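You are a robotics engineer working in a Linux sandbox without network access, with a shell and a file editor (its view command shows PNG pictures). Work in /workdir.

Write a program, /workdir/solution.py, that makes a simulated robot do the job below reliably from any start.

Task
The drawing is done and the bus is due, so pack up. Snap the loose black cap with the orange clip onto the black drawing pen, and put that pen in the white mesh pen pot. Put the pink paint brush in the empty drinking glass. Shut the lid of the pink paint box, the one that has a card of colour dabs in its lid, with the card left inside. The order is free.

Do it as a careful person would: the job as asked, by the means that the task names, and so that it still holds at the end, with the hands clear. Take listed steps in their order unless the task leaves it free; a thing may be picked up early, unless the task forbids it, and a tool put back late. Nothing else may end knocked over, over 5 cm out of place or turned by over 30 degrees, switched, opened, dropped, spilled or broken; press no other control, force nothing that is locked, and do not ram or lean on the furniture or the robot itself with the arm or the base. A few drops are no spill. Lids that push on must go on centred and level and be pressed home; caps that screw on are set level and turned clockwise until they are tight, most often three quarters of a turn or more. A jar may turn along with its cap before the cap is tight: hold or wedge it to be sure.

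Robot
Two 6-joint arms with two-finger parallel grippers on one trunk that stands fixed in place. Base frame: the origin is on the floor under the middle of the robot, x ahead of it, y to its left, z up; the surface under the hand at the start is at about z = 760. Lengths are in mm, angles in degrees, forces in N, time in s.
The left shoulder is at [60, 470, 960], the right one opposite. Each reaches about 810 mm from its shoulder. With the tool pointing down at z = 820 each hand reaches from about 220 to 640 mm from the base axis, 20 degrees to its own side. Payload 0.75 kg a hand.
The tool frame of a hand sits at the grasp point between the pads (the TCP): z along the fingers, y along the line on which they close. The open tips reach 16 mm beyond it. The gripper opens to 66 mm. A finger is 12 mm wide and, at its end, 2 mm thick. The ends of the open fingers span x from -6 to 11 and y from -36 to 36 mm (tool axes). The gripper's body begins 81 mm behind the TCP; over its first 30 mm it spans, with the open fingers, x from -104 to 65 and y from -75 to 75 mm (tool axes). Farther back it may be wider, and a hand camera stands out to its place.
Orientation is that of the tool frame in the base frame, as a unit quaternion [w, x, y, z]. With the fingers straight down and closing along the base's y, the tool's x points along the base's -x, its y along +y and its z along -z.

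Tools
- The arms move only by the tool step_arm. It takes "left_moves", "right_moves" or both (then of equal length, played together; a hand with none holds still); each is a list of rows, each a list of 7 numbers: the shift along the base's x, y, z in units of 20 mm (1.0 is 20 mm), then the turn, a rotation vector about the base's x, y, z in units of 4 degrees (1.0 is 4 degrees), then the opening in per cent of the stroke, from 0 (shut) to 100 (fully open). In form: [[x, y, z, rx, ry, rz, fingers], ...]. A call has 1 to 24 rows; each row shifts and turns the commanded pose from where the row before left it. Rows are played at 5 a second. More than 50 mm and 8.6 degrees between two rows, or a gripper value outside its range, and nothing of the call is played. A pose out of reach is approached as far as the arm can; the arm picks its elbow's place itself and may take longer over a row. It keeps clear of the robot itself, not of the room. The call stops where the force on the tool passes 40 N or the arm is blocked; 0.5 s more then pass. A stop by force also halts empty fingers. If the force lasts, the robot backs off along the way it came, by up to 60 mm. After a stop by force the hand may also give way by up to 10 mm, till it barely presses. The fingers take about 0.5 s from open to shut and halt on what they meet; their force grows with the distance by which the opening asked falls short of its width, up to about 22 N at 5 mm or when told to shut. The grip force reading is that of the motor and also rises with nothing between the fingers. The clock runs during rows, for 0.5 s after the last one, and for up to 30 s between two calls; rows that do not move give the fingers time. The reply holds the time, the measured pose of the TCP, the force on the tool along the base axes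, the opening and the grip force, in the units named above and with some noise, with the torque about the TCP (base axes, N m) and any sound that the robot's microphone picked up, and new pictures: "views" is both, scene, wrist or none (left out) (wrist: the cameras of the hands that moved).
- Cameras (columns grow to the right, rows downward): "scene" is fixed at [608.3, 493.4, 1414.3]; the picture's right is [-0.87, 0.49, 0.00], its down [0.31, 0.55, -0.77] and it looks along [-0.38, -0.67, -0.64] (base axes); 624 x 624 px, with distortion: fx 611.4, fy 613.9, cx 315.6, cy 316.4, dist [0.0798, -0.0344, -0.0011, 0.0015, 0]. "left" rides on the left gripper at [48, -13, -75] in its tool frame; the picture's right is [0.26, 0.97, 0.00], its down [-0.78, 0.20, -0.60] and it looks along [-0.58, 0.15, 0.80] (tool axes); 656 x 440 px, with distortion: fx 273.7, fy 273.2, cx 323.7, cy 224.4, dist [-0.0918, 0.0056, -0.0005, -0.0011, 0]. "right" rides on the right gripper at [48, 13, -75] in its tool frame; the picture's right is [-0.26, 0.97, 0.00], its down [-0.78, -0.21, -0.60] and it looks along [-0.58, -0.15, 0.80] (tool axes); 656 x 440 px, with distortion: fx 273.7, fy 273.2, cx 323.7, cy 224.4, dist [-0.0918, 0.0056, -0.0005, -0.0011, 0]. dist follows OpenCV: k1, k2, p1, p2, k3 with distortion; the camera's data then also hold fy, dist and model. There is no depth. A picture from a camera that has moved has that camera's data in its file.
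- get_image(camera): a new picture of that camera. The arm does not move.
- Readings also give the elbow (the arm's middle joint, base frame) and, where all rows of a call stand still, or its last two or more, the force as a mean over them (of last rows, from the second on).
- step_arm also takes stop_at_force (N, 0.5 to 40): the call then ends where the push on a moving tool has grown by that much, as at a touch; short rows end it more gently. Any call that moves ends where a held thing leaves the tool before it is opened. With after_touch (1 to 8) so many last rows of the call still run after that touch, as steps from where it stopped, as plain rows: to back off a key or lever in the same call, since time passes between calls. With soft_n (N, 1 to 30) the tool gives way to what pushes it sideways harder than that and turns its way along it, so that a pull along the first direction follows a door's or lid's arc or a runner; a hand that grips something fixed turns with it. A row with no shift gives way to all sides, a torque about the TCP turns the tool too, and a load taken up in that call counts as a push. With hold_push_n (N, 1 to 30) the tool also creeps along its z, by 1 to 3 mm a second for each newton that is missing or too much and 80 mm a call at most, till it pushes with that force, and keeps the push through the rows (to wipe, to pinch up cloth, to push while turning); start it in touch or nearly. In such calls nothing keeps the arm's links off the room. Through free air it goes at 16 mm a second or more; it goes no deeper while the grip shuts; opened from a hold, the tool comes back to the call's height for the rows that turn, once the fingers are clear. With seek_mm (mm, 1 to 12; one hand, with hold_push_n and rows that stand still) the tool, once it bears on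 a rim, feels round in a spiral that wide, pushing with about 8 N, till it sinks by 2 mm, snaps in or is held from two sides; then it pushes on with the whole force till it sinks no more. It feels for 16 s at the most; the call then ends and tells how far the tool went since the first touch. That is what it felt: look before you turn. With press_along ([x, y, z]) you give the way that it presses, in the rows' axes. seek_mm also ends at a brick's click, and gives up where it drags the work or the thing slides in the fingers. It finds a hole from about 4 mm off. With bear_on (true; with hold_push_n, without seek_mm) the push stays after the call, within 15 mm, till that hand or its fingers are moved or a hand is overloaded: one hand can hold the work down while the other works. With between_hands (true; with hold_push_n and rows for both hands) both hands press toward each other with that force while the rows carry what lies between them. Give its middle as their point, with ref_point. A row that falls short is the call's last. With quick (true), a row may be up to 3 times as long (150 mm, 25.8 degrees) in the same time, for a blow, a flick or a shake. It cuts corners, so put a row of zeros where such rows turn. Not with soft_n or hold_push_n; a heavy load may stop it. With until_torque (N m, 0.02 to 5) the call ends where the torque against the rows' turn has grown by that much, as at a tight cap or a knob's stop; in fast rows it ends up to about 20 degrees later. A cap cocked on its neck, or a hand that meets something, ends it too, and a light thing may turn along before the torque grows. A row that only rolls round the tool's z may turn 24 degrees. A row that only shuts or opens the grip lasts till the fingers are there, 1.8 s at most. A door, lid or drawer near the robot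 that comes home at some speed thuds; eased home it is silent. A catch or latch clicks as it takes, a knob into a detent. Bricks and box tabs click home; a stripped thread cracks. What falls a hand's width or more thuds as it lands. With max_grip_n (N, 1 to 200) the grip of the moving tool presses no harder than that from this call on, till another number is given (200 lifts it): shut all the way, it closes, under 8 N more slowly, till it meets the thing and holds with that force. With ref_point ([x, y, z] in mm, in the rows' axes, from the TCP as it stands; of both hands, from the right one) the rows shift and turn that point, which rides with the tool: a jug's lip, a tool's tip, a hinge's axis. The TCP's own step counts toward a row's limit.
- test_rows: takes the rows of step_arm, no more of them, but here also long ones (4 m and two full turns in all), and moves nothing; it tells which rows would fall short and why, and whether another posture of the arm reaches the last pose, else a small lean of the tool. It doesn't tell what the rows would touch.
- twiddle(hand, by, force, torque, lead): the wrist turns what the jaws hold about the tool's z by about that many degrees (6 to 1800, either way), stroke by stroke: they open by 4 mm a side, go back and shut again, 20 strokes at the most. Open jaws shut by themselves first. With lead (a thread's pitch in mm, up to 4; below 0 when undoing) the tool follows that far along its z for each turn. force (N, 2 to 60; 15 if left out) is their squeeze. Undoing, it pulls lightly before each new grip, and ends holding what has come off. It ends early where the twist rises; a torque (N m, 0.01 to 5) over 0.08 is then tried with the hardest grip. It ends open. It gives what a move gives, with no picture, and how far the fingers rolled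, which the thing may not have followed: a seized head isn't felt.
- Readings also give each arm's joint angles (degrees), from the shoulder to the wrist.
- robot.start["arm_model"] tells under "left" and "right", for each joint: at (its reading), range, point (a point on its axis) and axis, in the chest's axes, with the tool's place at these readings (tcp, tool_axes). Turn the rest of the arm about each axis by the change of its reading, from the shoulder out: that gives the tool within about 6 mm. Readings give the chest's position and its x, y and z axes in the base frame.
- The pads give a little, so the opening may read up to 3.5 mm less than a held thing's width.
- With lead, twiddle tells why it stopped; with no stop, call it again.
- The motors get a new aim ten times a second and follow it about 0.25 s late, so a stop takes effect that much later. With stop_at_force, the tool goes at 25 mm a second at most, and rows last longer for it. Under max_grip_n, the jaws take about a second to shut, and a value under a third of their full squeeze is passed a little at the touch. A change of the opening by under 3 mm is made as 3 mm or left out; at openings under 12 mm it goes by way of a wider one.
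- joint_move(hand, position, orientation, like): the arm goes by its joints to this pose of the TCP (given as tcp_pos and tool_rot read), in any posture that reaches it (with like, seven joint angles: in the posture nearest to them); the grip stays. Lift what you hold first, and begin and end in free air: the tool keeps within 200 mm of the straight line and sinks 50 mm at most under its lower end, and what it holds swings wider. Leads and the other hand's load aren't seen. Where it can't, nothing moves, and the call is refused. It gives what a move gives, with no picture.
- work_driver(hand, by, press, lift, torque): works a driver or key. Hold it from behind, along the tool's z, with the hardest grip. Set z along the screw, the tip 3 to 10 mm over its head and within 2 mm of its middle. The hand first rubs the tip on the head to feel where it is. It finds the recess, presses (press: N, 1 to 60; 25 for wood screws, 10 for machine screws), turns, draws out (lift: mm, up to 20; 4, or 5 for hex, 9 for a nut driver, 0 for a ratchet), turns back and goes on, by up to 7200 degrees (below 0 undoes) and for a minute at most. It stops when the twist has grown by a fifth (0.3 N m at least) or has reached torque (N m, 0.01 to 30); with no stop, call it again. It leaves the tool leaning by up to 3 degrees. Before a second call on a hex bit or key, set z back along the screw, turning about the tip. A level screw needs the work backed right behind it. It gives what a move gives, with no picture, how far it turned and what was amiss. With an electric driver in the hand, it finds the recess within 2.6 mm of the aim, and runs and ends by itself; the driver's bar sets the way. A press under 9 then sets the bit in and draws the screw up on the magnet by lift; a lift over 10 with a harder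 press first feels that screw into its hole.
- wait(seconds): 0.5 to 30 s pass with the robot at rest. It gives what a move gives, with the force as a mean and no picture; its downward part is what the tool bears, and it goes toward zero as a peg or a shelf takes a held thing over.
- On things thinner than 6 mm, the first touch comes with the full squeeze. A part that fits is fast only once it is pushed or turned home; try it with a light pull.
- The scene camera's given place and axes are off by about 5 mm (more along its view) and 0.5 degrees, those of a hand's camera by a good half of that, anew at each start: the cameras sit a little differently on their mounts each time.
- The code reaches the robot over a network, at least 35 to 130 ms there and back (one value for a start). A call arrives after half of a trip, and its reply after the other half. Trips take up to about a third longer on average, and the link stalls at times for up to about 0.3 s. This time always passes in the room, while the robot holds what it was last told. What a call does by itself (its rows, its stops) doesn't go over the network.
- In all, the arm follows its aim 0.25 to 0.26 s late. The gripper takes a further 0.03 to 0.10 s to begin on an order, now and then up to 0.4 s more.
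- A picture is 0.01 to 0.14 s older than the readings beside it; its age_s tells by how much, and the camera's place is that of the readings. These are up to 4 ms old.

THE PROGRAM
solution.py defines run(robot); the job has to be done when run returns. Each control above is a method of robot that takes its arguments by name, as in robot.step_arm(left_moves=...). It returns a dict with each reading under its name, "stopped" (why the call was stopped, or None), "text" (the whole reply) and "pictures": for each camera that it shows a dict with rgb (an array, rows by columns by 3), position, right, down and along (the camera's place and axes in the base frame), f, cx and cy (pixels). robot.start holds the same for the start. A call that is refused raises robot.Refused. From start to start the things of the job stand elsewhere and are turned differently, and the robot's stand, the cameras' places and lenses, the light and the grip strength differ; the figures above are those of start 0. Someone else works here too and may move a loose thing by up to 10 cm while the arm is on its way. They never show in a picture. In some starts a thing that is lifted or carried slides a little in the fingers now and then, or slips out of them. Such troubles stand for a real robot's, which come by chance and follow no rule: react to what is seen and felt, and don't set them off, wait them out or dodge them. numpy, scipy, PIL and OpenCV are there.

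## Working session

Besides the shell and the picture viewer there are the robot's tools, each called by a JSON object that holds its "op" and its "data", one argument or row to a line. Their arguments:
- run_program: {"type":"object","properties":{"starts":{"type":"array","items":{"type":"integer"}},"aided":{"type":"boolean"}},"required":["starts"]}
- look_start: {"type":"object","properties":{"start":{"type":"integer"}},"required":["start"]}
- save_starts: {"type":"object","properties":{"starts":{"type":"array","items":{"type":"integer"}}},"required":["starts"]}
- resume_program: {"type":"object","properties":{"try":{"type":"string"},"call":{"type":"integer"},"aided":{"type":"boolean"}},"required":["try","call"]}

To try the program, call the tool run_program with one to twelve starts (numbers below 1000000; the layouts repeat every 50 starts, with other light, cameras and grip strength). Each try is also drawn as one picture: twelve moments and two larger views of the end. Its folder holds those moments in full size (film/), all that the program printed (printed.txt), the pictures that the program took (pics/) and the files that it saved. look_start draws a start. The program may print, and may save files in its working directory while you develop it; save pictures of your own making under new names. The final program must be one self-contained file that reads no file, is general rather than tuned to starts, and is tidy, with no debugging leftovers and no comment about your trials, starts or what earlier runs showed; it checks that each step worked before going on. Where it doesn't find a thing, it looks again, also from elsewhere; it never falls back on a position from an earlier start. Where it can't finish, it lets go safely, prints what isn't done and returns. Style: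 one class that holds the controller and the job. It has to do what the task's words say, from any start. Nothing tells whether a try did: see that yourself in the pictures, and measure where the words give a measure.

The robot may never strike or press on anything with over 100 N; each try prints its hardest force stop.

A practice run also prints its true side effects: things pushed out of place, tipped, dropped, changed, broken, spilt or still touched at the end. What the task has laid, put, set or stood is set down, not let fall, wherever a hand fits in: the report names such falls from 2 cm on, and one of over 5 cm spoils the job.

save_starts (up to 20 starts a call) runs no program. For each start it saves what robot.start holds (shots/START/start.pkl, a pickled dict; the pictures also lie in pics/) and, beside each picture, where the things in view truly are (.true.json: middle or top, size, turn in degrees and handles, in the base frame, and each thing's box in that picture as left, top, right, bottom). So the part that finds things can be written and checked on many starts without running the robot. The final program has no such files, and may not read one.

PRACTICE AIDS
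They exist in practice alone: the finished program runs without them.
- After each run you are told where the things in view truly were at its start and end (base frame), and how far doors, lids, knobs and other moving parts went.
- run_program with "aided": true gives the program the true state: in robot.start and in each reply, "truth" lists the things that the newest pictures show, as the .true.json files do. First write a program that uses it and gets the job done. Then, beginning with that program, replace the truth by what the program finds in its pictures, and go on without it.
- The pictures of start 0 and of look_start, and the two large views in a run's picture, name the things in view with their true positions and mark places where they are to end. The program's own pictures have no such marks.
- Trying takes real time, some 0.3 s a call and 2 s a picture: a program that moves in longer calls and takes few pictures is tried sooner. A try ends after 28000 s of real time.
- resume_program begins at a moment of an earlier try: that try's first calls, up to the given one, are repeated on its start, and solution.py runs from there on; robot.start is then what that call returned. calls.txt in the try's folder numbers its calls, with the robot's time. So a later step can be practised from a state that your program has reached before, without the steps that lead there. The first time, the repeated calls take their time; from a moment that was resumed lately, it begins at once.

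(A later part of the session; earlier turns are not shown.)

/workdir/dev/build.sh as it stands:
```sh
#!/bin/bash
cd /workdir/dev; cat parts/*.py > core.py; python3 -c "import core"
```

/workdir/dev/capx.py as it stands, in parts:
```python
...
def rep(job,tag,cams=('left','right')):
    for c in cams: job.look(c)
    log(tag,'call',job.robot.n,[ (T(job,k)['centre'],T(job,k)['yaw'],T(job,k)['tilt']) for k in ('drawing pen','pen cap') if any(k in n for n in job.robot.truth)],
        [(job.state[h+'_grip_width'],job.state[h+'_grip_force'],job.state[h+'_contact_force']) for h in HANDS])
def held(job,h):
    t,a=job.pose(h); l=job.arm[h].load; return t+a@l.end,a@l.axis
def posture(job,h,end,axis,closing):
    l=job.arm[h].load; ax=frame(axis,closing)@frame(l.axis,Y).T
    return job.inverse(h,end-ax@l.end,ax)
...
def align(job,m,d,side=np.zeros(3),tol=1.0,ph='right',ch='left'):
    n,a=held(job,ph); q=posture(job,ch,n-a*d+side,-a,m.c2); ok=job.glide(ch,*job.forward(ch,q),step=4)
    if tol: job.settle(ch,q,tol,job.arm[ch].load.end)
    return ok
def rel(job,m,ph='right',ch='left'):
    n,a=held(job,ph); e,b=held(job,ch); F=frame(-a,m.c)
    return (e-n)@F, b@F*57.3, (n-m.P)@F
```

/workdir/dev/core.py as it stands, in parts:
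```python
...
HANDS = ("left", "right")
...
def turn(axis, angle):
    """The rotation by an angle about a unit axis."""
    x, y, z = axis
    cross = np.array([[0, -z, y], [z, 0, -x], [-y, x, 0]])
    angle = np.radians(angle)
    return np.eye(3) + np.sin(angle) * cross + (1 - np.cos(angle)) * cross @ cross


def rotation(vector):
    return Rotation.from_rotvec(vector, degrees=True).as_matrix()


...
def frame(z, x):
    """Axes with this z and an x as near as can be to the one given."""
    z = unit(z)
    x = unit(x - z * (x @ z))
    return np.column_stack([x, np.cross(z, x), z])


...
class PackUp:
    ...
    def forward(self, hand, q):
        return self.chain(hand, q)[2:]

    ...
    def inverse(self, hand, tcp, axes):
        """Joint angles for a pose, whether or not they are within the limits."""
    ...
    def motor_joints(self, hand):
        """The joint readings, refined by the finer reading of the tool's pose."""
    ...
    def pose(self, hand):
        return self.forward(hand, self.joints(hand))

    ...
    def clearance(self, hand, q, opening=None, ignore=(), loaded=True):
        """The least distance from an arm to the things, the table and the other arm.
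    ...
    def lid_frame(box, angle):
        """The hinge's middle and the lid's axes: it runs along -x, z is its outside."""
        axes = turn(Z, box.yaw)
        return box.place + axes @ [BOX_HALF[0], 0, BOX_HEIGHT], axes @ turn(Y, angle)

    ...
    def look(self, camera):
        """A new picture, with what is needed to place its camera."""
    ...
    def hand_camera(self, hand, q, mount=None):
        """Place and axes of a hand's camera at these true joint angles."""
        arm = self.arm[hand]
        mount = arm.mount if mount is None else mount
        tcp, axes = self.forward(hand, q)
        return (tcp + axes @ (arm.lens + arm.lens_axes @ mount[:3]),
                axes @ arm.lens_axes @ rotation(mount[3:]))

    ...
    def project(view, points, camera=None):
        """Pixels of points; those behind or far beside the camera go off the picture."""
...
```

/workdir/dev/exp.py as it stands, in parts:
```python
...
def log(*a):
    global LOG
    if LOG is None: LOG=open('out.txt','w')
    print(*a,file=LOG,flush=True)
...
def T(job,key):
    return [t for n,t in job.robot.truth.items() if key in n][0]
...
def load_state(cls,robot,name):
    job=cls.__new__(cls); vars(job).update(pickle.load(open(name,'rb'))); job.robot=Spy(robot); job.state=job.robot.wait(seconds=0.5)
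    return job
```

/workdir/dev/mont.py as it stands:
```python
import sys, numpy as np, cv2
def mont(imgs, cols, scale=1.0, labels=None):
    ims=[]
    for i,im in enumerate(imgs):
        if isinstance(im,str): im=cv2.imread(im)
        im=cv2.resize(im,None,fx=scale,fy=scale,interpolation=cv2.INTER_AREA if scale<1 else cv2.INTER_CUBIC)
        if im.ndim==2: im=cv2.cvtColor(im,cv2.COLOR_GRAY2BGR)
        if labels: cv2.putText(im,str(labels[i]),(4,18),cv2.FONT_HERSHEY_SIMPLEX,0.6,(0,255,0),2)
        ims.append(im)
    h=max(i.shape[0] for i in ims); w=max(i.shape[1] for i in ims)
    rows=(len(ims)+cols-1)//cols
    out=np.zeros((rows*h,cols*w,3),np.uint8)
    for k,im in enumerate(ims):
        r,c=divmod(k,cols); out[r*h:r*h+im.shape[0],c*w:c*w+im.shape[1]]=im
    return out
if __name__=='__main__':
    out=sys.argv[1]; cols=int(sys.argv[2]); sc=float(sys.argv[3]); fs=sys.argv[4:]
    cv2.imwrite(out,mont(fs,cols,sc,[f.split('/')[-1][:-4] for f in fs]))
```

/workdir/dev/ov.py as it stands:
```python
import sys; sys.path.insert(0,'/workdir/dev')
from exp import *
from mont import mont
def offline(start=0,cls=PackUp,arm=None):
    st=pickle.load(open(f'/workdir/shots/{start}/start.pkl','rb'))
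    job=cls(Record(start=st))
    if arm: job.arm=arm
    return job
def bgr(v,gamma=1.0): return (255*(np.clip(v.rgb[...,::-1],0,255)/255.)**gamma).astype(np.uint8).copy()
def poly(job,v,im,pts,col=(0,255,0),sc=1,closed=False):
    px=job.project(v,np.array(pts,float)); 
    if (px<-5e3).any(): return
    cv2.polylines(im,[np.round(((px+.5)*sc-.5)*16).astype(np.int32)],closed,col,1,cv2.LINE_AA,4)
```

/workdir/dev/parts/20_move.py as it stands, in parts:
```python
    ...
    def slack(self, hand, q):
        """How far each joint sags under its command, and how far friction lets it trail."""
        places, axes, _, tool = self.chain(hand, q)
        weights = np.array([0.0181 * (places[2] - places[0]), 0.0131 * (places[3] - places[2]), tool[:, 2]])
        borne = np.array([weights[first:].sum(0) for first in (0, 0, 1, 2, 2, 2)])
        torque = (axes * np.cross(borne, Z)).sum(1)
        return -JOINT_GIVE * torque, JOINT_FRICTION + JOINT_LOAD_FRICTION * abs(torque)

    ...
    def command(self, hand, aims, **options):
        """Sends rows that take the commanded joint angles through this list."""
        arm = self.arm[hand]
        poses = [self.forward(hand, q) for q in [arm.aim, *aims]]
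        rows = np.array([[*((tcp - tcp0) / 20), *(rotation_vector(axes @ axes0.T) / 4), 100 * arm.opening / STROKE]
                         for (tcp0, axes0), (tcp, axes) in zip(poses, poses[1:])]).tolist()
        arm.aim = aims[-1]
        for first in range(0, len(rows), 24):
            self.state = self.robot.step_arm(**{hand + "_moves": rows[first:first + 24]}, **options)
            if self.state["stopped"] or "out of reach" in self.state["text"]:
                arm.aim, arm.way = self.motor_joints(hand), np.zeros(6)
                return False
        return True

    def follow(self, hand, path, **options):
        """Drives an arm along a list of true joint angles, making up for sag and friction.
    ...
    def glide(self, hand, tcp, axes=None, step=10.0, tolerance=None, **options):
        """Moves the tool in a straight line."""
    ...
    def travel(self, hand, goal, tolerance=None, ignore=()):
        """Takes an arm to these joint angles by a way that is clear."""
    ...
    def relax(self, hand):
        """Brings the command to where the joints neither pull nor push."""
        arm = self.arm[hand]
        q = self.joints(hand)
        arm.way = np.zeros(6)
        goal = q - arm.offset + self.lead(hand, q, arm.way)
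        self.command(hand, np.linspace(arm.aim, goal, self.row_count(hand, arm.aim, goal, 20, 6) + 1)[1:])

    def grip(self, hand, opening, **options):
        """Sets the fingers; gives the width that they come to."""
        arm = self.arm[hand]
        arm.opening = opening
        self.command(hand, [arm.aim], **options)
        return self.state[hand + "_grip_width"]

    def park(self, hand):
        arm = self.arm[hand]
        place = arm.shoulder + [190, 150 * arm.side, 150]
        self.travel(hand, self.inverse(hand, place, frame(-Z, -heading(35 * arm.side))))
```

View /workdir/view/m0.png

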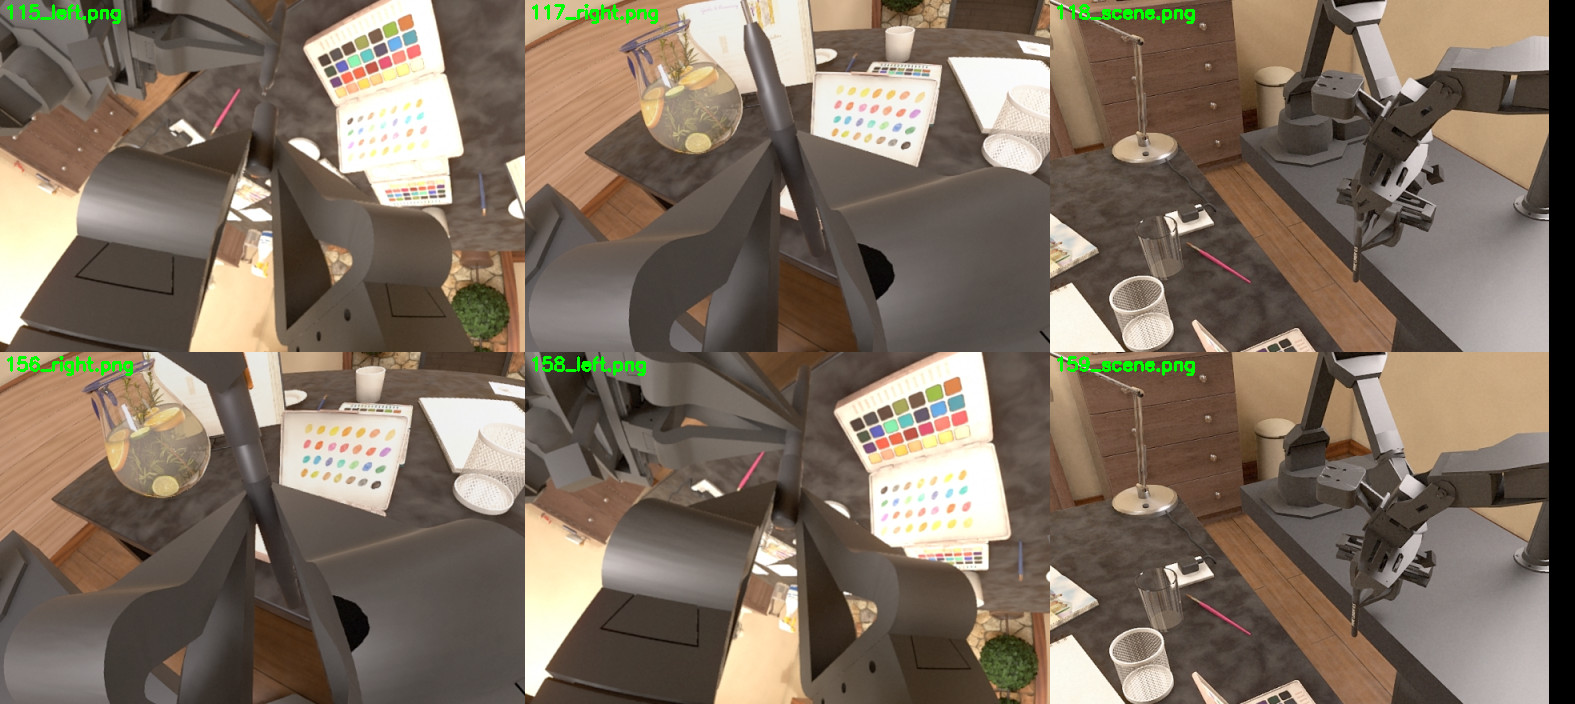

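```bash
cd /workdir && cat > solution.py <<'E'
import sys; sys.path.insert(0,'/workdir/dev')
from capx import *
def run(robot):
    job=load_state(Pinned,robot,'/workdir/runs/013_start0/met.state'); m=job.m
    for sx,sy in ((2,0),(-2,0),(0,2),(0,-2),(3.5,0),(-3.5,0),(0,3.5),(0,-3.5),(5,0),(-5,0),(0,5),(0,-5)):
        n,a=held(job,'right'); F=frame(-a,m.c); side=F@[sx,sy,0]
        align(job,m,7,side); out=[rel(job,m)[0]]
        for d in (-8,-20):
            q=posture(job,'left',n-a*d+side,-a,m.c2); ok=job.glide('left',*job.forward('left',q),step=4)
            out.append(rel(job,m)[0])
            if out[-1][2]>d+6: break
        out.append(rel(job,m)[2])
        align(job,m,10,side,tol=None)
        log(sx,sy,*out)
    rep(job,'end',['left','right']); log(held(job,'right')[0]+63.5*held(job,'right')[1],held(job,'left')[0]+18.5*held(job,'left')[1])
E
```

```text
(no output)
```

{"op": "resume_program", "data": {
  "try": "013_start0",
  "call": 95,
  "aided": true
}}

```text
start 0: the program ran to its end; ended at 243 s after 61 calls; force stops 0; side effects: pen is still touched; pen/cap is still touched; picture: runs/014_start0/film.png
truly, at the start (base frame, mm): black drawing pen middle [480.0, -103.0, 765.0], turned 0.0 degrees; pen pot middle [560.0, -130.0, 809.0], turned -90.0 degrees; round paint brush middle [390.0, -248.0, 763.0], turned -69.0 degrees; drinking glass middle [484.0, -276.0, 813.0], turned 173.0 degrees; new paint box lid middle [489.0, 80.0, 836.0], turned to 112.7 degrees (shut 0.0, open 185.0); new umber paint pan middle [375.0, 92.0, 775.0], turned -90.0 degrees; new olive paint pan middle [375.0, 74.0, 775.0], turned -90.0 degrees; new sap green paint pan middle [375.0, 111.0, 775.0], turned -90.0 degrees; new sepia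 paint pan middle [375.0, 55.0, 775.0], turned -90.0 degrees; new sienna paint pan middle [375.0, 130.0, 775.0], turned -90.0 degrees; colour swatch card middle [487.0, 80.0, 834.0], turned -90.0 degrees; new slate paint pan middle [375.0, 37.0, 775.0], turned -90.0 degrees; new indigo paint pan middle [396.0, 92.0, 775.0], turned -90.0 degrees; new turquoise paint pan middle [396.0, 74.0, 775.0], turned -90.0 degrees; new black paint pan middle [375.0, 18.0, 775.0], turned -90.0 degrees; new sky blue paint pan middle [396.0, 111.0, 775.0], turned -90.0 degrees
truly, at the end (base frame, mm): black drawing pen middle [271.0, 54.0, 955.0], turned 106.0 degrees; pen pot middle [560.0, -130.0, 809.0], turned -90.0 degrees; round paint brush middle [390.0, -248.0, 763.0], turned -69.0 degrees; drinking glass middle [484.0, -276.0, 813.0], turned 173.0 degrees; new paint box lid middle [489.0, 80.0, 836.0], turned to 112.7 degrees (shut 0.0, open 185.0); black pen cap middle [280.0, 64.0, 1048.0], turned -53.0 degrees; new sepia paint pan middle [375.0, 55.0, 775.0], turned -90.0 degrees; new slate paint pan middle [375.0, 37.0, 775.0], turned -90.0 degrees; new olive paint pan middle [375.0, 74.0, 775.0], turned -90.0 degrees; new black paint pan middle [375.0, 18.0, 775.0], turned -90.0 degrees; new umber paint pan middle [375.0, 92.0, 775.0], turned -90.0 degrees; new sap green paint pan middle [375.0, 111.0, 775.0], turned -90.0 degrees; new mint green paint pan middle [396.0, 55.0, 775.0], turned -90.0 degrees; new cobalt paint pan middle [396.0, 37.0, 775.0], turned -90.0 degrees; new turquoise paint pan middle [396.0, 74.0, 775.0], turned -90.0 degrees; new deep green paint pan middle [396.0, 18.0, 775.0], turned -90.0 degrees
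truly, parts that move: new paint box lid turns from 0 (shut) to 185 (open) degrees: 112.7 at the start, 112.7 to 112.7 on the way, 112.7 at the end
```

```bash
cd /workdir && cat $(ls -d runs/* | tail -1)/out.txt
```

```text
2 0 [1.42 0.14 7.06] [ 2.67 -0.22 -8.93] [ 2.66  0.   -9.6 ] [ 2.35 -1.62 -2.6 ]
-2 0 [-1.3   0.39  6.73] [-1.18 -0.77 -7.99] [-1.   -0.01 -9.73] [ 2.77 -1.69 -3.4 ]
0 2 [-0.07  1.34  7.16] [ 0.28  2.62 -0.8 ] [ 1.75 -1.98 -2.07]
0 -2 [ 0.59 -2.53  6.35] [-0.27 -1.62 -9.3 ] [  0.44  -2.32 -21.62] [ 0.32 -2.56  0.22]
3.5 0 [4.29 0.24 6.68] [ 3.87 -0.32 -7.19] [ 4.09 -0.2  -9.64] [ 2.51 -2.17 -1.41]
-3.5 0 [-2.66  0.62  7.22] [-1.47  1.14 -8.81] [-0.54  0.3  -9.9 ] [ 2.69 -1.88 -1.73]
0 3.5 [0.6  3.94 5.73] [ 0.08  5.   -9.26] [ 0.92  4.77 -9.75] [ 2.79 -1.87 -2.49]
0 -3.5 [-0.44 -2.7   6.27] [ 0.08 -2.56 -9.3 ] [  0.24  -2.43 -19.24] [-0.02 -2.86  0.89]
5 0 [5.72 0.07 6.86] [ 5.41  1.41 -0.78] [ 1.73 -2.51 -0.48]
-5 0 [-4.79 -0.23  7.65] [-5.06  1.86 -7.4 ] [-5.42  0.6  -9.99] [ 2.99 -2.11 -0.89]
0 5 [-0.43  5.39  7.06] [ 0.85  7.42 -7.44] [  1.74   7.55 -17.34] [ 0.91 -2.77  1.77]
0 -5 [ 0.15 -4.76  5.9 ] [ 0.43 -4.07 -6.47] [  0.44  -3.12 -17.99] [ 0.21 -3.21  2.44]
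end call 61 [([271.0, 54.0, 955.0], 106.0, 9), ([280.0, 64.0, 1048.0], -53.0, 11)] [(10.8, 22.0, [-0.4, -2.6, -7.1]), (8.5, 21.9, [-0.5, 0.4, -1.4])]
[270.8   53.7  955.91] [ 280.33   63.21 1047.99]
```

```bash
cd /workdir && cat > solution.py <<'E'
import sys; sys.path.insert(0,'/workdir/dev')
from capx import *
def run(robot):
    job=load_state(Pinned,robot,'/workdir/runs/013_start0/met.state'); m=job.m
    for sx,sy in ((2,0),(-2,0),(0,1),(2.5,-3),(-2.5,-3),(0,-5),(0,0)):
        n,a=held(job,'right'); F=frame(-a,m.c); side=F@[sx,sy,0]
        align(job,m,7,side); align(job,m,-5,side,tol=None); out=[rel(job,m)[0]]
        job.state=job.robot.step_arm(left_moves=[[0]*7]*2,hold_push_n=12,seek_mm=4,press_along=list(a))
        out+=rel(job,m); log(job.state['left_contact_force'],job.state['left_ft_torque'])
        h='left'; q=job.motor_joints(h); t,ax=job.forward(h,q); qq=Rotation.from_matrix(ax).as_quat()
        job.state=job.robot.joint_move(hand=h,position=list(t),orientation=[qq[3],*qq[:3]]); job.arm[h].aim=q; job.arm[h].way=np.zeros(6)
        out.append(rel(job,m)[0])
        for k in range(5):
            e,b=held(job,h); align(job,m,12+15*k,tol=None); out.append(rel(job,m)[0][2:].round(1))
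            if rel(job,m)[0][2]>5: break
        job.travel('right',m.qp,ignore=['arm']); job.relax('right')
        log(sx,sy,*out); rep(job,'   ',['right'])
E
```

```text
(no output)
```

{"op": "resume_program", "data": {
  "try": "013_start0",
  "call": 95,
  "aided": true
}}

```text
start 0: the program crashed; ended at 248 s after 48 calls; force stops 0; side effects: pen is still touched; pen/cap is still touched; picture: runs/015_start0/film.png
truly, at the start (base frame, mm): black drawing pen middle [480.0, -103.0, 765.0], turned 0.0 degrees; pen pot middle [560.0, -130.0, 809.0], turned -90.0 degrees; round paint brush middle [390.0, -248.0, 763.0], turned -69.0 degrees; drinking glass middle [484.0, -276.0, 813.0], turned 173.0 degrees; new paint box lid middle [489.0, 80.0, 836.0], turned to 112.7 degrees (shut 0.0, open 185.0); new umber paint pan middle [375.0, 92.0, 775.0], turned -90.0 degrees; new olive paint pan middle [375.0, 74.0, 775.0], turned -90.0 degrees; new sap green paint pan middle [375.0, 111.0, 775.0], turned -90.0 degrees; new sepia paint pan middle [375.0, 55.0, 775.0], turned -90.0 degrees; new sienna paint pan middle [375.0, 130.0, 775.0], turned -90.0 degrees; colour swatch card middle [487.0, 80.0, 834.0], turned -90.0 degrees; new slate paint pan middle [375.0, 37.0, 775.0], turned -90.0 degrees; new indigo paint pan middle [396.0, 92.0, 775.0], turned -90.0 degrees; new turquoise paint pan middle [396.0, 74.0, 775.0], turned -90.0 degrees; new black paint pan middle [375.0, 18.0, 775.0], turned -90.0 degrees; new sky blue paint pan middle [396.0, 111.0, 775.0], turned -90.0 degrees
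truly, at the end (base frame, mm): black drawing pen middle [274.0, 16.0, 876.0], turned 103.0 degrees; pen pot middle [560.0, -130.0, 809.0], turned -90.0 degrees; round paint brush middle [390.0, -248.0, 763.0], turned -69.0 degrees; drinking glass middle [484.0, -276.0, 813.0], turned 173.0 degrees; new paint box lid middle [489.0, 80.0, 836.0], turned to 112.7 degrees (shut 0.0, open 185.0); black pen cap middle [284.0, 26.0, 911.0], turned -54.0 degrees; new black paint pan middle [375.0, 18.0, 775.0], turned -90.0 degrees; new slate paint pan middle [375.0, 37.0, 775.0], turned -90.0 degrees; new sepia paint pan middle [375.0, 55.0, 775.0], turned -90.0 degrees; new olive paint pan middle [375.0, 74.0, 775.0], turned -90.0 degrees; new deep green paint pan middle [396.0, 18.0, 775.0], turned -90.0 degrees; new cobalt paint pan middle [396.0, 37.0, 775.0], turned -90.0 degrees; new umber paint pan middle [375.0, 92.0, 775.0], turned -90.0 degrees; new mint green paint pan middle [396.0, 55.0, 775.0], turned -90.0 degrees; new turquoise paint pan middle [396.0, 74.0, 775.0], turned -90.0 degrees; new sap green paint pan middle [375.0, 111.0, 775.0], turned -90.0 degrees
truly, parts that move: new paint box lid turns from 0 (shut) to 185 (open) degrees: 112.7 at the start, 112.7 to 112.7 on the way, 112.7 at the end
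Traceback (most recent call last):
  File "solution.py", line 11, in run
    job.state=job.robot.joint_move(hand=h,position=list(t),orientation=[qq[3],*qq[:3]]); job.arm[h].aim=q; job.arm[h].way=np.zeros(6)
              ~~~~~~~~~~~~~~~~~~~~^^^^^^^^^^^^^^^^^^^^^^^^^^^^^^^^^^^^^^^^^^^^^^^^^^^^^
  File "/workdir/dev/exp.py", line 17, in g
    d=f(**k); s.n+=1; s.note(d); s.last=d
Refused: it found no way there; nothing moved
```

```bash
cd /workdir && cat $(ls -d runs/* | tail -1)/out.txt
```

```text
  [call 4 t 177.5 ] the left tool went since the first touch: [0.2, -1.6, -4.6] | heard: snap | stopped in row 2 (left hand): it sank and bears again, or is held from two sides; the commanded pose is now the measured one
[-2.6, 5.1, -3.7] [-0.35, -0.1, 0.04]
  [call 6 t 181.1 ] heard: pop
2 0 [ 2.35  0.31 -6.18] [  1.25  -1.01 -28.35] [-1.92 -0.85 57.26] [ 4.03 -0.98 -3.52] [  1.14  -1.08 -28.4 ] [12.]
    call 10 [([274.0, 47.0, 940.0], 105.0, 12), ([287.0, 63.0, 1044.0], -54.0, 12)] [(10.8, 21.9, [0.5, -2.0, -6.5]), (8.5, 22.1, [1.9, 6.1, -1.0])]
  [call 17 t 195.5 ] the left tool went since the first touch: [-5.1, -7.2, -23.6] | heard: snap | stopped in row 2 (left hand): it sank and bears again, or is held from two sides; the commanded pose is now the measured one
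[-2.7, 5.1, -4.1] [-0.37, -0.19, 0.03]
  [call 19 t 199.1 ] heard: pop
-2 0 [-1.05  0.91 -4.01] [  1.13  -0.79 -28.23] [-2.01 -1.86 57.23] [ 10.78   2.93 -20.94] [  1.08  -0.78 -28.22] [11.6]
    call 23 [([273.0, 40.0, 929.0], 104.0, 14), ([292.0, 57.0, 1026.0], -54.0, 15)] [(10.8, 22.5, [-0.4, -1.5, -7.6]), (8.5, 22.1, [0.6, 4.8, 1.1])]
  [call 28 t 212.6 ] the left tool went since the first touch: [-2.0, -3.3, -12.0] | heard: snap | stopped in row 2 (left hand): it sank and bears again, or is held from two sides; the commanded pose is now the measured one
[-1.8, 3.2, -2.8] [-0.32, -0.18, 0.08]
  [call 30 t 216.2 ] heard: pop
0 1 [ 0.15  0.1  -3.04] [  1.62  -0.77 -28.52] [-1.71 -2.   57.24] [ 16.76   6.53 -38.09] [  1.53  -0.71 -28.42] [11.1]
    call 34 [([271.0, 33.0, 913.0], 103.0, 16), ([294.0, 51.0, 1008.0], -54.0, 18)] [(10.8, 22.0, [1.6, -3.4, -6.9]), (8.5, 22.9, [0.1, 3.6, 4.5])]
  [call 37 t 230.0 ] the left tool went since the first touch: [-20.9, -16.2, -14.2] | stopped in row 2 (left hand): it sank and bears again, or is held from two sides; the commanded pose is now the measured one
[-2.2, 2.7, -2.6] [-0.41, -0.19, 0.17]
2.5 -3 [ 3.39 -4.27 -2.98] [  3.15 -25.62 -17.36] [-2.06 -2.82 57.19] [ 25.74  13.7  -59.48] [  3.05 -25.35 -17.79] [9.4]
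    call 43 [([276.0, 23.0, 889.0], 104.0, 13), ([297.0, 42.0, 981.0], -54.0, 20)] [(10.8, 21.7, [-7.7, 7.3, -3.8]), (8.5, 21.8, [0.2, 2.1, 4.0])]
  [call 47 t 247.5 ] the left tool went since the first touch: [0.1, -2.4, -8.4] | stopped in row 2 (left hand): it sank and bears again, or is held from two sides; the commanded pose is now the measured one
[-0.8, 1.3, -2.4] [-0.32, -0.18, 0.17]
```

```bash
cd /workdir
python3 - <<'E'
p='/workdir/dev/parts/20_move.py'; s=open(p).read()
s=s.replace('''                arm.aim, arm.way = self.motor_joints(hand), np.zeros(6)
''','''                for each in HANDS if self.state["stopped"] else [hand]:
                    self.arm[each].aim, self.arm[each].way = self.motor_joints(each), np.zeros(6)
''')
open(p,'w').write(s)
E
dev/build.sh
cat > solution.py <<'E'
import sys; sys.path.insert(0,'/workdir/dev')
from capx import *
def run(robot):
    job=load_state(Pinned,robot,'/workdir/runs/013_start0/cal.state'); h='left'
    job.grip(h,0); ax=turn(X,-30)@frame(-Z,-X)
    def tip(a,r=103,y=15):
        hinge,axes=job.lid_frame(job.box,a); return hinge+axes@[-r,y,12]-ax@[2,0,16]
    q=job.inverse(h,tip(128)+50*Z,ax); log(q,job.clearance(h,job.inverse(h,tip(128),ax)))
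    job.travel(h,q); job.glide(h,tip(128),ax)
    last=128
    for a in (118,108,98,90,80,65,50,30,15,6,3,0,-3,-6,-10):
        path=[job.inverse(h,tip(b),ax) for b in np.linspace(last,a,int(abs(last-a)/3)+2)[1:]]; last=a
        ok=job.follow(h,path); job.look('scene')
        log(a,ok,job.pose(h)[0]-tip(a),job.state['left_contact_force'],T(job,'box lid')['now'],T(job,'box lid')['pivot'],T(job,'swatch')['centre'],T(job,'swatch')['tilt'])
    job.glide(h,tip(0)+60*Z,ax); job.look(h); job.park(h); job.look('scene'); job.look(h)
E
```

```text
(no output)
```

{"op": "resume_program", "data": {
  "try": "013_start0",
  "call": 62,
  "aided": true
}}

```text
start 0: the program ran to its end; ended at 152 s after 41 calls; force stops 0; side effects: none; picture: runs/016_start0/film.png
truly, at the start (base frame, mm): black drawing pen middle [480.0, -103.0, 765.0], turned 0.0 degrees; pen pot middle [560.0, -130.0, 809.0], turned -90.0 degrees; round paint brush middle [390.0, -248.0, 763.0], turned -69.0 degrees; drinking glass middle [484.0, -276.0, 813.0], turned 173.0 degrees; new paint box lid middle [489.0, 80.0, 836.0], turned to 112.7 degrees (shut 0.0, open 185.0); new umber paint pan middle [375.0, 92.0, 775.0], turned -90.0 degrees; new olive paint pan middle [375.0, 74.0, 775.0], turned -90.0 degrees; new sap green paint pan middle [375.0, 111.0, 775.0], turned -90.0 degrees; new sepia paint pan middle [375.0, 55.0, 775.0], turned -90.0 degrees; new sienna paint pan middle [375.0, 130.0, 775.0], turned -90.0 degrees; colour swatch card middle [487.0, 80.0, 834.0], turned -90.0 degrees; new slate paint pan middle [375.0, 37.0, 775.0], turned -90.0 degrees; new indigo paint pan middle [396.0, 92.0, 775.0], turned -90.0 degrees; new turquoise paint pan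 middle [396.0, 74.0, 775.0], turned -90.0 degrees; new black paint pan middle [375.0, 18.0, 775.0], turned -90.0 degrees; new sky blue paint pan middle [396.0, 111.0, 775.0], turned -90.0 degrees
truly, at the end (base frame, mm): black drawing pen middle [480.0, -103.0, 765.0], turned 0.0 degrees; pen pot middle [560.0, -130.0, 809.0], turned -90.0 degrees; round paint brush middle [390.0, -248.0, 763.0], turned -69.0 degrees; drinking glass middle [484.0, -276.0, 813.0], turned 173.0 degrees; new paint box lid middle [403.0, 75.0, 788.0], turned to -0.0 degrees (shut 0.0, open 185.0); rosemary sprig middle [438.0, 444.0, 884.0], turned -91.0 degrees; rosemary sprig middle [441.0, 415.0, 879.0], turned -85.0 degrees; glass water jug middle [459.0, 447.0, 873.0], turned -90.0 degrees; orange slice middle [491.0, 451.0, 898.0], turned -20.0 degrees; desk lamp plug middle [390.0, -410.0, 772.0], turned -90.0 degrees; desk lamp cord middle [340.0, -531.0, 767.0]; new paint box middle [403.0, 75.0, 771.0], turned -90.0 degrees
truly, parts that move: new paint box lid turns from 0 (shut) to 185 (open) degrees: 112.7 at the start, -0 to 112.7 on the way, -0 at the end; used paint box lid turns from 0 (shut) to 185 (open) degrees: 183.2 at the start, 183.2 to 183.2 on the way, 183.2 at the end
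```

```bash
cd /workdir && cat $(ls -d runs/* | tail -1)/out.txt
```

```text
[29.37 43.1  55.73 28.04 67.96 21.72] -1.0053790494991368
118 True [ 0.26  1.22 -0.58] [24.7, -12.8, -2.9] 108.3 [459.0, 160.0, 782.0] [483.0, 80.0, 836.0] 72
108 True [ 0.63  0.25 -0.78] [22.8, -12.1, -2.6] 101.1 [459.0, 160.0, 782.0] [476.0, 80.0, 839.0] 79
98 True [ 0.43  0.16 -1.2 ] [21.6, -11.4, -2.1] 93.2 [459.0, 160.0, 782.0] [468.0, 80.0, 840.0] 87
90 True [ 0.4   0.13 -1.01] [19.9, -12.2, -1.2] 86.6 [459.0, 160.0, 782.0] [400.0, 80.0, 780.0] 180
80 True [-0.41  0.56 -0.26] [19.7, -11.2, -1.7] 77.9 [459.0, 160.0, 782.0] [400.0, 80.0, 780.0] 180
65 True [ 0.03  0.05 -0.25] [18.7, -10.9, -3.3] 63.4 [459.0, 160.0, 782.0] [400.0, 80.0, 780.0] 180
50 True [ 0.26  0.46 -0.02] [15.6, -10.9, -2.9] 49.1 [459.0, 160.0, 782.0] [400.0, 80.0, 780.0] 180
30 True [-0.73  0.9  -1.96] [4.9, -2.3, 5.7] 28.8 [459.0, 160.0, 782.0] [400.0, 80.0, 780.0] 180
15 True [-0.3   0.78  0.21] [4.5, -1.6, 5.7] 15.9 [459.0, 160.0, 782.0] [400.0, 80.0, 780.0] 180
6 True [-0.8  -0.2   0.72] [4.5, -1.8, 5.3] 7.8 [459.0, 160.0, 782.0] [400.0, 80.0, 780.0] 180
3 True [-1.32 -0.16  0.6 ] [3.7, -2.1, 5.0] 5.0 [459.0, 160.0, 782.0] [400.0, 80.0, 780.0] 180
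0 True [-0.23 -0.54  0.9 ] [2.8, -0.1, 5.3] 2.4 [459.0, 160.0, 782.0] [400.0, 80.0, 780.0] 180
-3 True [ 0.11 -1.06  4.2 ] [4.3, -2.7, 8.5] 1.5 [459.0, 160.0, 782.0] [400.0, 80.0, 780.0] 180
  [call 31 t 142.7 ] heard: click
-6 True [ 1.1  -1.99  6.53] [-3.7, 2.3, 13.5] -0.0 [460.0, 159.0, 782.0] [401.0, 78.0, 780.0] 180
-10 True [ 3.56 -5.61 13.48] [-8.9, 12.4, 19.1] -0.0 [463.0, 155.0, 782.0] [404.0, 75.0, 780.0] 180
```

```bash
cd /workdir
cd runs/016_start0/pics; python3 - <<'E'
import sys,cv2,numpy as np,glob; sys.path.insert(0,'/workdir/dev')
from mont import mont
F=sorted(glob.glob('*.png'))
fs=[F[-12],F[-3],F[-2]]
cv2.imwrite('/workdir/view/m0.png',mont([cv2.imread(f)[-440:] for f in fs],3,.8,fs))
E
```

```text
(no output)
```

View /workdir/view/m0.png

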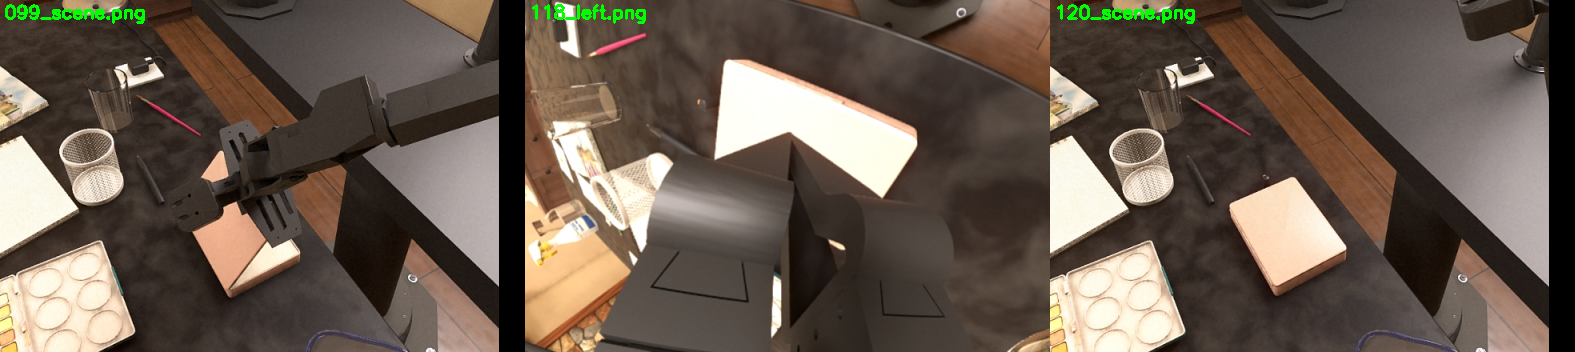

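```bash
cd /workdir/dev && cat > cal2.py <<'E'
from ov import *
job=offline(0)
sets=[]
for f in sys.argv[1:]:
    d=pickle.load(open(f'/workdir/runs/{f}/cal.pkl','rb')); d['f']=f; sets.append(d)
    for s in d['s']:
        h=s.view.camera; s.tq=-job.slack(h,s.view.q)[0]/np.where(JOINT_GIVE>0,JOINT_GIVE,1); s.idx=np.array([np.abs(PANS-p).sum(1).argmin() for p in s.pans])
spread=np.tile([1.5]*6+[3,3,7]+[.4]*3,2)
def miss(d,v,g,box=np.zeros(3)):
    job.arm=d['arm']; out=[]
    pans=PANS+g[6:9]+(PANS-PANS.mean(0))*[g[9]/100,g[10]/100,0]
    for s in d['s']:
        h=s.view.camera; own=v[12*HANDS.index(h):][:12]
        q=s.view.q+own[:6]-np.r_[0,g[:4],0]*s.tq-np.r_[0,0,0,g[4:6],0]*np.tanh(s.tq/.1)
        cam=job.hand_camera(h,q,own[6:])
        out.append(job.project(s.view,d['true']+[box[0],box[1],0]+pans[s.idx]@turn(Z,box[2]).T,cam)-s.pixels)
    return out
def R(ms): return np.concatenate([np.r_[(m-m.mean(0)).ravel()/.25,m.mean(0)/.4] for m in ms])
from scipy.sparse import lil_matrix
def run(use):
    use=np.array(use,float); n=len(sets)
    def res(x): return np.r_[np.concatenate([np.r_[R(miss(d,x[24*k:24*k+24],x[-11:]*use)),x[24*k:24*k+24]/spread] for k,d in enumerate(sets)]),x[-11:]/3]
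    S=lil_matrix((len(res(np.zeros(24*n+11))),24*n+11)); i=0
    for k,d in enumerate(sets):
        m=len(R(miss(d,np.zeros(24),np.zeros(11))))+24; S[i:i+m,24*k:24*k+24]=1; i+=m
    S[:,-11:]=1
    from scipy.optimize._numdiff import approx_derivative
    x=np.zeros(24*n+11)
    for it in range(5):
        J=approx_derivative(res,x,method='2-point',sparsity=S).toarray(); x-=np.linalg.lstsq(J,res(x),rcond=None)[0]
    g=x[-11:]*use; print('use',use.astype(int),'cost %.0f'%(res(x)**2).sum(),np.round(g,3))
    for k,d in enumerate(sets):
        ms=miss(d,x[24*k:24*k+24],g)
        y=least_squares(lambda y:np.r_[R(miss(d,y[:24],g,y[24:])),y[:24]/spread],np.r_[x[24*k:24*k+24],0,0,0],x_scale=np.r_[spread,5,5,1]).x
        print('  ',d['f'],'shift rms %.2f shape rms %.2f'%(np.std([m.mean(0) for m in ms]),np.concatenate([m-m.mean(0) for m in ms]).std()),'free box',y[24:],x[24*k:24*k+6],x[24*k+12:24*k+18])
run([0]*11); run([0]*6+[1]*5); run([1]*11)
E
time python3 cal2.py 006_start16 007_start0 007_start1 008_start0
```

```text
use [0 0 0 0 0 0 0 0 0 0 0] cost 2544 [0. 0. 0. 0. 0. 0. 0. 0. 0. 0. 0.]
   006_start16 shift rms 0.83 shape rms 0.20 free box [ 2.83 -2.11 -0.49] [ 2.2   0.23 -0.09 -4.56 -1.18  1.26] [-1.2   0.45 -0.23  2.16  1.61  1.68]
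   007_start0 shift rms 0.34 shape rms 0.17 free box [-0.16 -0.02  0.12] [-0.12 -0.2   0.11  0.4  -0.26  2.61] [-0.11 -0.1   0.25  0.32 -0.45  0.64]
   007_start1 shift rms 1.05 shape rms 0.21 free box [-0.42  7.72  1.18] [-1.62 -0.1  -0.14  2.27  1.92  3.08] [ 0.43 -0.03  0.4   0.31 -2.45  1.33]
   008_start0 shift rms 0.34 shape rms 0.20 free box [-0.05 -0.36  0.04] [-0.11 -0.15  0.08  0.38 -0.26  2.62] [-0.11 -0.16  0.3   0.3  -0.45  0.61]
use [0 0 0 0 0 0 1 1 1 1 1] cost 2320 [ 0.   -0.   -0.    0.   -0.    0.    0.77  0.89 -0.94  0.69  0.27]
   006_start16 shift rms 0.80 shape rms 0.19 free box [ 2.25 -3.22 -0.39] [ 2.05  0.28 -0.08 -4.57 -1.25  1.15] [-1.21  0.63 -0.45  2.14  1.61  1.65]
   007_start0 shift rms 0.34 shape rms 0.16 free box [-0.68 -0.92  0.12] [-0.23 -0.13  0.14  0.39 -0.29  2.52] [-0.11  0.02  0.11  0.3  -0.51  0.63]
   007_start1 shift rms 0.98 shape rms 0.20 free box [-0.98  6.81  1.16] [-1.74 -0.03 -0.12  2.25  1.89  2.99] [ 0.43  0.08  0.28  0.3  -2.52  1.32]
   008_start0 shift rms 0.35 shape rms 0.18 free box [-0.59 -1.22  0.05] [-0.23 -0.08  0.12  0.37 -0.29  2.53] [-0.11 -0.03  0.15  0.28 -0.51  0.6 ]
use [1 1 1 1 1 1 1 1 1 1 1] cost 2269 [-0.   -0.09 -0.02  0.24  0.07 -0.03  1.09  1.13 -2.16  0.58  0.16]
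   006_start16 shift rms 0.75 shape rms 0.19 free box [ 2.1  -2.92 -0.37] [ 2.02  0.36  0.21 -4.57 -1.25  1.13] [-1.22  0.71 -0.07  2.16  1.52  1.64]
   007_start0 shift rms 0.35 shape rms 0.16 free box [-0.52 -0.9   0.13] [-0.27 -0.12  0.52  0.4  -0.34  2.49] [-0.13  0.13  0.39  0.31 -0.52  0.63]
   007_start1 shift rms 0.93 shape rms 0.20 free box [-1.11  6.49  1.1 ] [-1.78 -0.04  0.28  2.27  1.82  2.95] [ 0.42  0.21  0.54  0.31 -2.51  1.29]
   008_start0 shift rms 0.33 shape rms 0.18 free box [-0.44 -1.19  0.06] [-0.27 -0.06  0.49  0.38 -0.34  2.49] [-0.12  0.08  0.43  0.29 -0.51  0.6 ]
real	0m11.936s
user	0m16.218s
sys	0m0.353s
```

```bash
cd /workdir/dev && cat > cal3.py <<'E'
from ov import *
job=offline(0)
sets=[]
for f in sys.argv[1:]:
    d=pickle.load(open(f'/workdir/runs/{f}/cal.pkl','rb')); d['f']=f; sets.append(d)
    for s in d['s']:
        h=s.view.camera; s.tq=-job.slack(h,s.view.q)[0]/np.where(JOINT_GIVE>0,JOINT_GIVE,1)
base=[1.5,.5,.5,2,2,2,3,3,7,.4,.4,.4]
G={'none':[], 'baseT':[5]*3,'baseR':[1]*2,'gain':[2]*6,'way':[.5]*6,'comp':[.2,.2,.5,.5],'links':[3]*3,'sign':[.5]*2,'focal':[1,2,2],'toolR':[2]*2, 'sincos':[2]*6}
def miss(d,h,x,kind):
    job.arm=d['arm']; out=[]; e=x[12:]; prev=None; arm=job.arm[h]; keep=arm.upper,arm.fore,arm.tool
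    if kind=='links': arm.upper+=e[0]; arm.fore+=e[1]; arm.tool+=e[2]
    for s in d['s']:
        if s.view.camera!=h: continue
        q=s.view.q+x[:6]; v=s.view
        if kind=='gain': q=q+e*np.radians(s.view.q-[50,30,70,0,60,0])
        if kind=='sincos': q=q+np.r_[0,0,0,e[:3]*np.sin(np.radians(q[3:]))+e[3:]*np.cos(np.radians(q[3:]))]
        if kind=='way' and prev is not None: q=q+e*np.sign(s.view.q-prev)
        if kind=='comp': q=q-np.r_[0,e,0]*s.tq
        if kind=='sign': q=q-np.r_[0,0,0,e,0]*np.tanh(s.tq/.1)
        prev=s.view.q
        p,a=job.hand_camera(h,q,x[6:12])
        if kind=='baseT': p=p+e
        if kind=='baseR': Rr=rotation([*e,0]); p=arm.shoulder+Rr@(p-arm.shoulder); a=Rr@a
        if kind=='focal': v=Record(focal=v.focal*(1+e[0]/100),middle=v.middle+e[1:],dist=v.dist)
        if kind=='toolR': a=a@rotation([*e,0])
        out.append(job.project(v,d['true']+s.pans,(p,a))-s.pixels)
    arm.upper,arm.fore,arm.tool=keep
    return out
def R(ms): return np.concatenate([np.r_[(m-m.mean(0)).ravel()/.25,m.mean(0)/.4] for m in ms])
if __name__=='__main__':
  for kind,pr in G.items():
    row=''
    for d in sets:
        for h in HANDS:
            sp=np.r_[base,pr]; r=least_squares(lambda x:np.r_[R(miss(d,h,x,kind)),x/sp],np.zeros(len(sp)),x_scale=sp)
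            row+=' %4.0f(%.2f)'%(2*r.cost,np.std([m.mean(0) for m in miss(d,h,r.x,kind)]))
            if kind in('way','comp','sign','gain') and d['f'][-1]=='1': print('      ',h,r.x[12:])
    print('%-7s'%kind,row)
E
python3 cal3.py 006_start16 007_start1 008_start0
```

```text
none      464(1.12)  177(0.43)  532(1.17)  328(0.92)  305(0.43)  270(0.23)
baseT     312(0.52)  168(0.39)  173(0.21)  159(0.22)  282(0.39)  266(0.23)
baseR     301(0.72)  176(0.43)  475(1.00)  328(0.92)  229(0.24)  266(0.25)
       left [-0.48 -0.23  0.16  0.2   0.   -0.04]
       right [ 0.11  0.08 -0.12 -0.09  0.42 -0.01]
gain      251(0.49)  172(0.37)  291(0.36)  204(0.28)  287(0.40)  263(0.22)
       left [ 0.01 -0.1  -0.04  0.05 -0.12  0.23]
       right [-0.02  0.01 -0.05 -0.03  0.09  0.02]
way       303(0.62)  169(0.39)  426(0.92)  258(0.61)  292(0.44)  260(0.23)
       left [-0.07 -0.28 -0.62  0.11]
       right [ 0.07  0.03  0.   -0.26]
comp      327(0.62)  175(0.40)  319(0.64)  286(0.73)  291(0.42)  268(0.24)
links     331(0.58)  173(0.40)  243(0.34)  201(0.28)  300(0.42)  269(0.23)
       left [-0.18  0.04]
       right [ 0.02 -0.14]
sign      390(0.98)  177(0.43)  477(1.11)  290(0.76)  300(0.38)  268(0.24)
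focal     459(1.12)  177(0.43)  487(1.11)  318(0.91)  287(0.42)  269(0.24)
toolR     463(1.12)  176(0.43)  530(1.17)  325(0.92)  305(0.43)  270(0.23)
sincos    340(0.81)  165(0.32)  396(0.64)  216(0.35)  299(0.43)  259(0.25)
```

```bash
cd /workdir/dev && cat > cal4.py <<'E'
import sys; sys.argv=['',*'006_start16 007_start1 007_start0 008_start0'.split()]
from cal3 import *
def miss2(d,h,x):
    job.arm=d['arm']; arm=job.arm[h]; out=[]
    for s in d['s']:
        if s.view.camera!=h: continue
        p,a=job.hand_camera(h,s.view.q+x[:6],x[6:12]); Rr=rotation([*x[15:17],0]); p=arm.shoulder+Rr@(p-arm.shoulder)+x[12:15]; a=Rr@a
        out.append(job.project(s.view,d['true']+s.pans,(p,a))-s.pixels)
    return out
sp=np.r_[2,1.5,1.5,3,3,3,3,3,7,.4,.4,.4,10,10,10,1,1]
for d in sets:
    for h in HANDS:
        r=least_squares(lambda x:np.r_[R(miss2(d,h,x)),x/sp],np.zeros(len(sp)),x_scale=sp)
        sd=np.sqrt(np.diag(np.linalg.inv(r.jac.T@r.jac)))
        print(d['f'],h,'%.2f'%np.std([m.mean(0) for m in miss2(d,h,r.x)]),r.x[:6],r.x[6:9],'T',r.x[12:15],'R',r.x[15:])
print(sd)
for s in (0,1,16):
    st=pickle.load(open(f'/workdir/shots/{s}/start.pkl','rb')); print(st['chest position'],st['chest axes'],st['arm_model']['left']['point'][:2],st['arm_model']['right']['point'][:2])
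E
python3 cal4.py
```

```text
006_start16 left 0.38 [ 1.42 -0.87 -0.19 -4.6  -1.19  0.61] [-1.64  0.77 -1.35] T [-3.48 -4.1   2.35] R [0.36 1.2 ]
006_start16 right 0.38 [-0.73  1.08 -0.4   2.2   1.64  2.37] [ 1.86  0.53 -3.4 ] T [ 5.24 -1.82  1.43] R [ 0.12 -0.52]
007_start1 left 0.19 [-0.73 -0.27  0.48  2.15  1.99  4.16] [-0.64 -0.59 -2.13] T [10.05  1.28  3.2 ] R [0.22 0.28]
007_start1 right 0.22 [-0.35 -0.16  0.07  0.39 -2.77  0.54] [ 0.47 -0.36  0.23] T [-10.53   0.06   1.6 ] R [-0.04  0.2 ]
007_start0 left 0.22 [ 0.12 -0.53  0.14  0.28 -0.24  2.94] [-1.15  1.68 -1.76] T [3.   1.4  2.49] R [0.08 0.8 ]
007_start0 right 0.25 [-0.18  0.01  0.2   0.3  -0.48  0.57] [-1.88 -2.8  13.42] T [-0.39 -0.09  0.73] R [0.12 0.15]
008_start0 left 0.17 [ 0.05 -0.53  0.1   0.25 -0.26  2.87] [-1.03  1.69 -1.92] T [2.55 1.17 3.05] R [0.11 0.9 ]
008_start0 right 0.23 [-0.07 -0.14  0.26  0.28 -0.47  0.66] [-2.18 -2.95 13.53] T [ 0.68 -0.46  1.42] R [-0.02  0.18]
[0.1  0.2  0.08 0.03 0.04 0.41 0.34 0.25 0.34 0.05 0.24 0.32 0.88 0.61 0.69 0.14 0.11]
[-0.0, 0.1, 960.2] [[1.0, 0.0, 0.0], [0.0, 1.0, 0.0], [0.0, 0.0, 1.0]] [[60.0, 470.0, -48.0], [60.0, 470.0, 0.0]] [[60.0, -470.0, -48.1], [60.0, -470.0, 0.0]]
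[-0.1, -0.0, 959.9] [[1.0, -0.0002, 0.0], [0.0002, 1.0, 0.0], [0.0, 0.0, 1.0]] [[60.0, 470.0, -48.1], [60.0, 470.0, 0.0]] [[60.0, -470.0, -48.0], [60.0, -470.0, 0.0]]
[0.0, -0.0, 960.1] [[1.0, 0.0, 0.0], [0.0, 1.0, 0.0], [0.0, 0.0, 1.0]] [[60.0, 470.0, -48.0], [60.0, 470.0, 0.0]] [[60.0, -470.0, -48.1], [60.0, -470.0, 0.0]]
```

```bash
cd /workdir/dev && cat > cal5.py <<'E'
import sys; sys.argv=['',*'006_start16 007_start1 007_start0'.split()]
from cal3 import *
def miss2(d,h,x,b):
    job.arm=d['arm']; arm=job.arm[h]; out=[]
    for s in d['s']:
        if s.view.camera!=h: continue
        p,a=job.hand_camera(h,s.view.q+x[:6]-np.r_[0,x[17:21],0]*s.tq,x[6:12]); Rr=rotation([*x[15:17],0]); p=arm.shoulder+Rr@(p-arm.shoulder)+x[12:15]; a=Rr@a
        out.append(job.project(s.view,(d['true']+s.pans)@turn(Z,b[2]).T+[b[0],b[1],0],(p,a))-s.pixels)
    return out
for name,T_,R_,C in (('none',1e-3,1e-3,1e-4),('R',1e-3,.5,1e-4),('RT',2,.5,1e-4),('RC',1e-3,.5,1),('RTC',2,.5,1)):
  sp=np.r_[2,.7,.7,3,3,3,2,2,7,.3,.3,.3,T_,T_,T_,R_,R_,np.array([.05,.1,.3,.3])*C]; n=len(sp); print(name)
  for d in sets:
    r=least_squares(lambda x:np.r_[R(miss2(d,'left',x[:n],x[-3:])+miss2(d,'right',x[n:2*n],x[-3:])),x[:2*n]/np.tile(sp,2)],np.zeros(2*n+3),x_scale=np.r_[sp,sp,5,5,1]); x=r.x
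    print('  ',d['f'],'%.0f %.2f %.2f'%(2*r.cost,np.std([m.mean(0) for m in miss2(d,'left',x[:n],x[-3:])]),np.std([m.mean(0) for m in miss2(d,'right',x[n:2*n],x[-3:])])),x[-3:],*([x[12:n],x[n+12:2*n]] if name=='RTC' else [x[15:17],x[n+15:n+17]]))
E
python3 cal5.py
```

```text
none
   006_start16 485 0.55 0.42 [ 0.4   1.72 -0.49] [-0.  0.] [-0. -0.]
   007_start1 338 0.21 0.22 [ 1.35 -1.6   1.19] [-0.  0.] [0. 0.]
   007_start0 453 0.40 0.21 [ 0.   -0.91  0.13] [-0.  0.] [0. 0.]
R
   006_start16 403 0.44 0.39 [-1.57  3.6  -0.63] [0.24 0.89] [-0.02 -0.57]
   007_start1 335 0.22 0.23 [ 1.42 -1.77  1.22] [-0.09  0.02] [0.08 0.12]
   007_start0 381 0.24 0.25 [-0.23 -0.41  0.12] [-0.25  0.6 ] [0.15 0.13]
RT
   006_start16 385 0.38 0.38 [-0.72  3.35 -0.51] [0.31 1.1 ] [-0.04 -0.4 ]
   007_start1 318 0.19 0.23 [ 0.57 -2.03  1.24] [0.13 0.21] [0.   0.18]
   007_start0 373 0.22 0.25 [-1.1  -0.82  0.19] [-0.02  0.72] [0.13 0.14]
RC
   006_start16 389 0.32 0.36 [-2.17  3.81 -0.62] [0.29 1.  ] [-0.4  -0.41]
   007_start1 321 0.21 0.18 [ 0.58 -1.86  1.28] [0.05 0.22] [0.09 0.15]
   007_start0 371 0.25 0.24 [-1.06 -0.14  0.2 ] [-0.16  0.64] [0.03 0.21]
RTC
   006_start16 371 0.25 0.34 [-1.15  3.76 -0.52] [-0.19 -1.52  2.13  0.17  0.92  0.04 -0.03  0.32  0.08] [ 0.19  1.52  0.6  -0.39 -0.25  0.01  0.04 -0.26 -0.02]
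   007_start1 312 0.18 0.17 [ 0.31 -1.99  1.26] [ 0.17  0.36  2.39  0.04  0.2   0.01  0.01  0.08 -0.15] [-0.18 -0.36  1.11  0.06  0.18  0.    0.04  0.05 -0.12]
   007_start0 363 0.21 0.23 [-1.39 -0.34  0.23] [ 0.01  0.42  2.32 -0.12  0.62  0.03  0.05  0.25  0.05] [-0.01 -0.42  0.74  0.07  0.19 -0.03  0.04 -0.06 -0.07]
```

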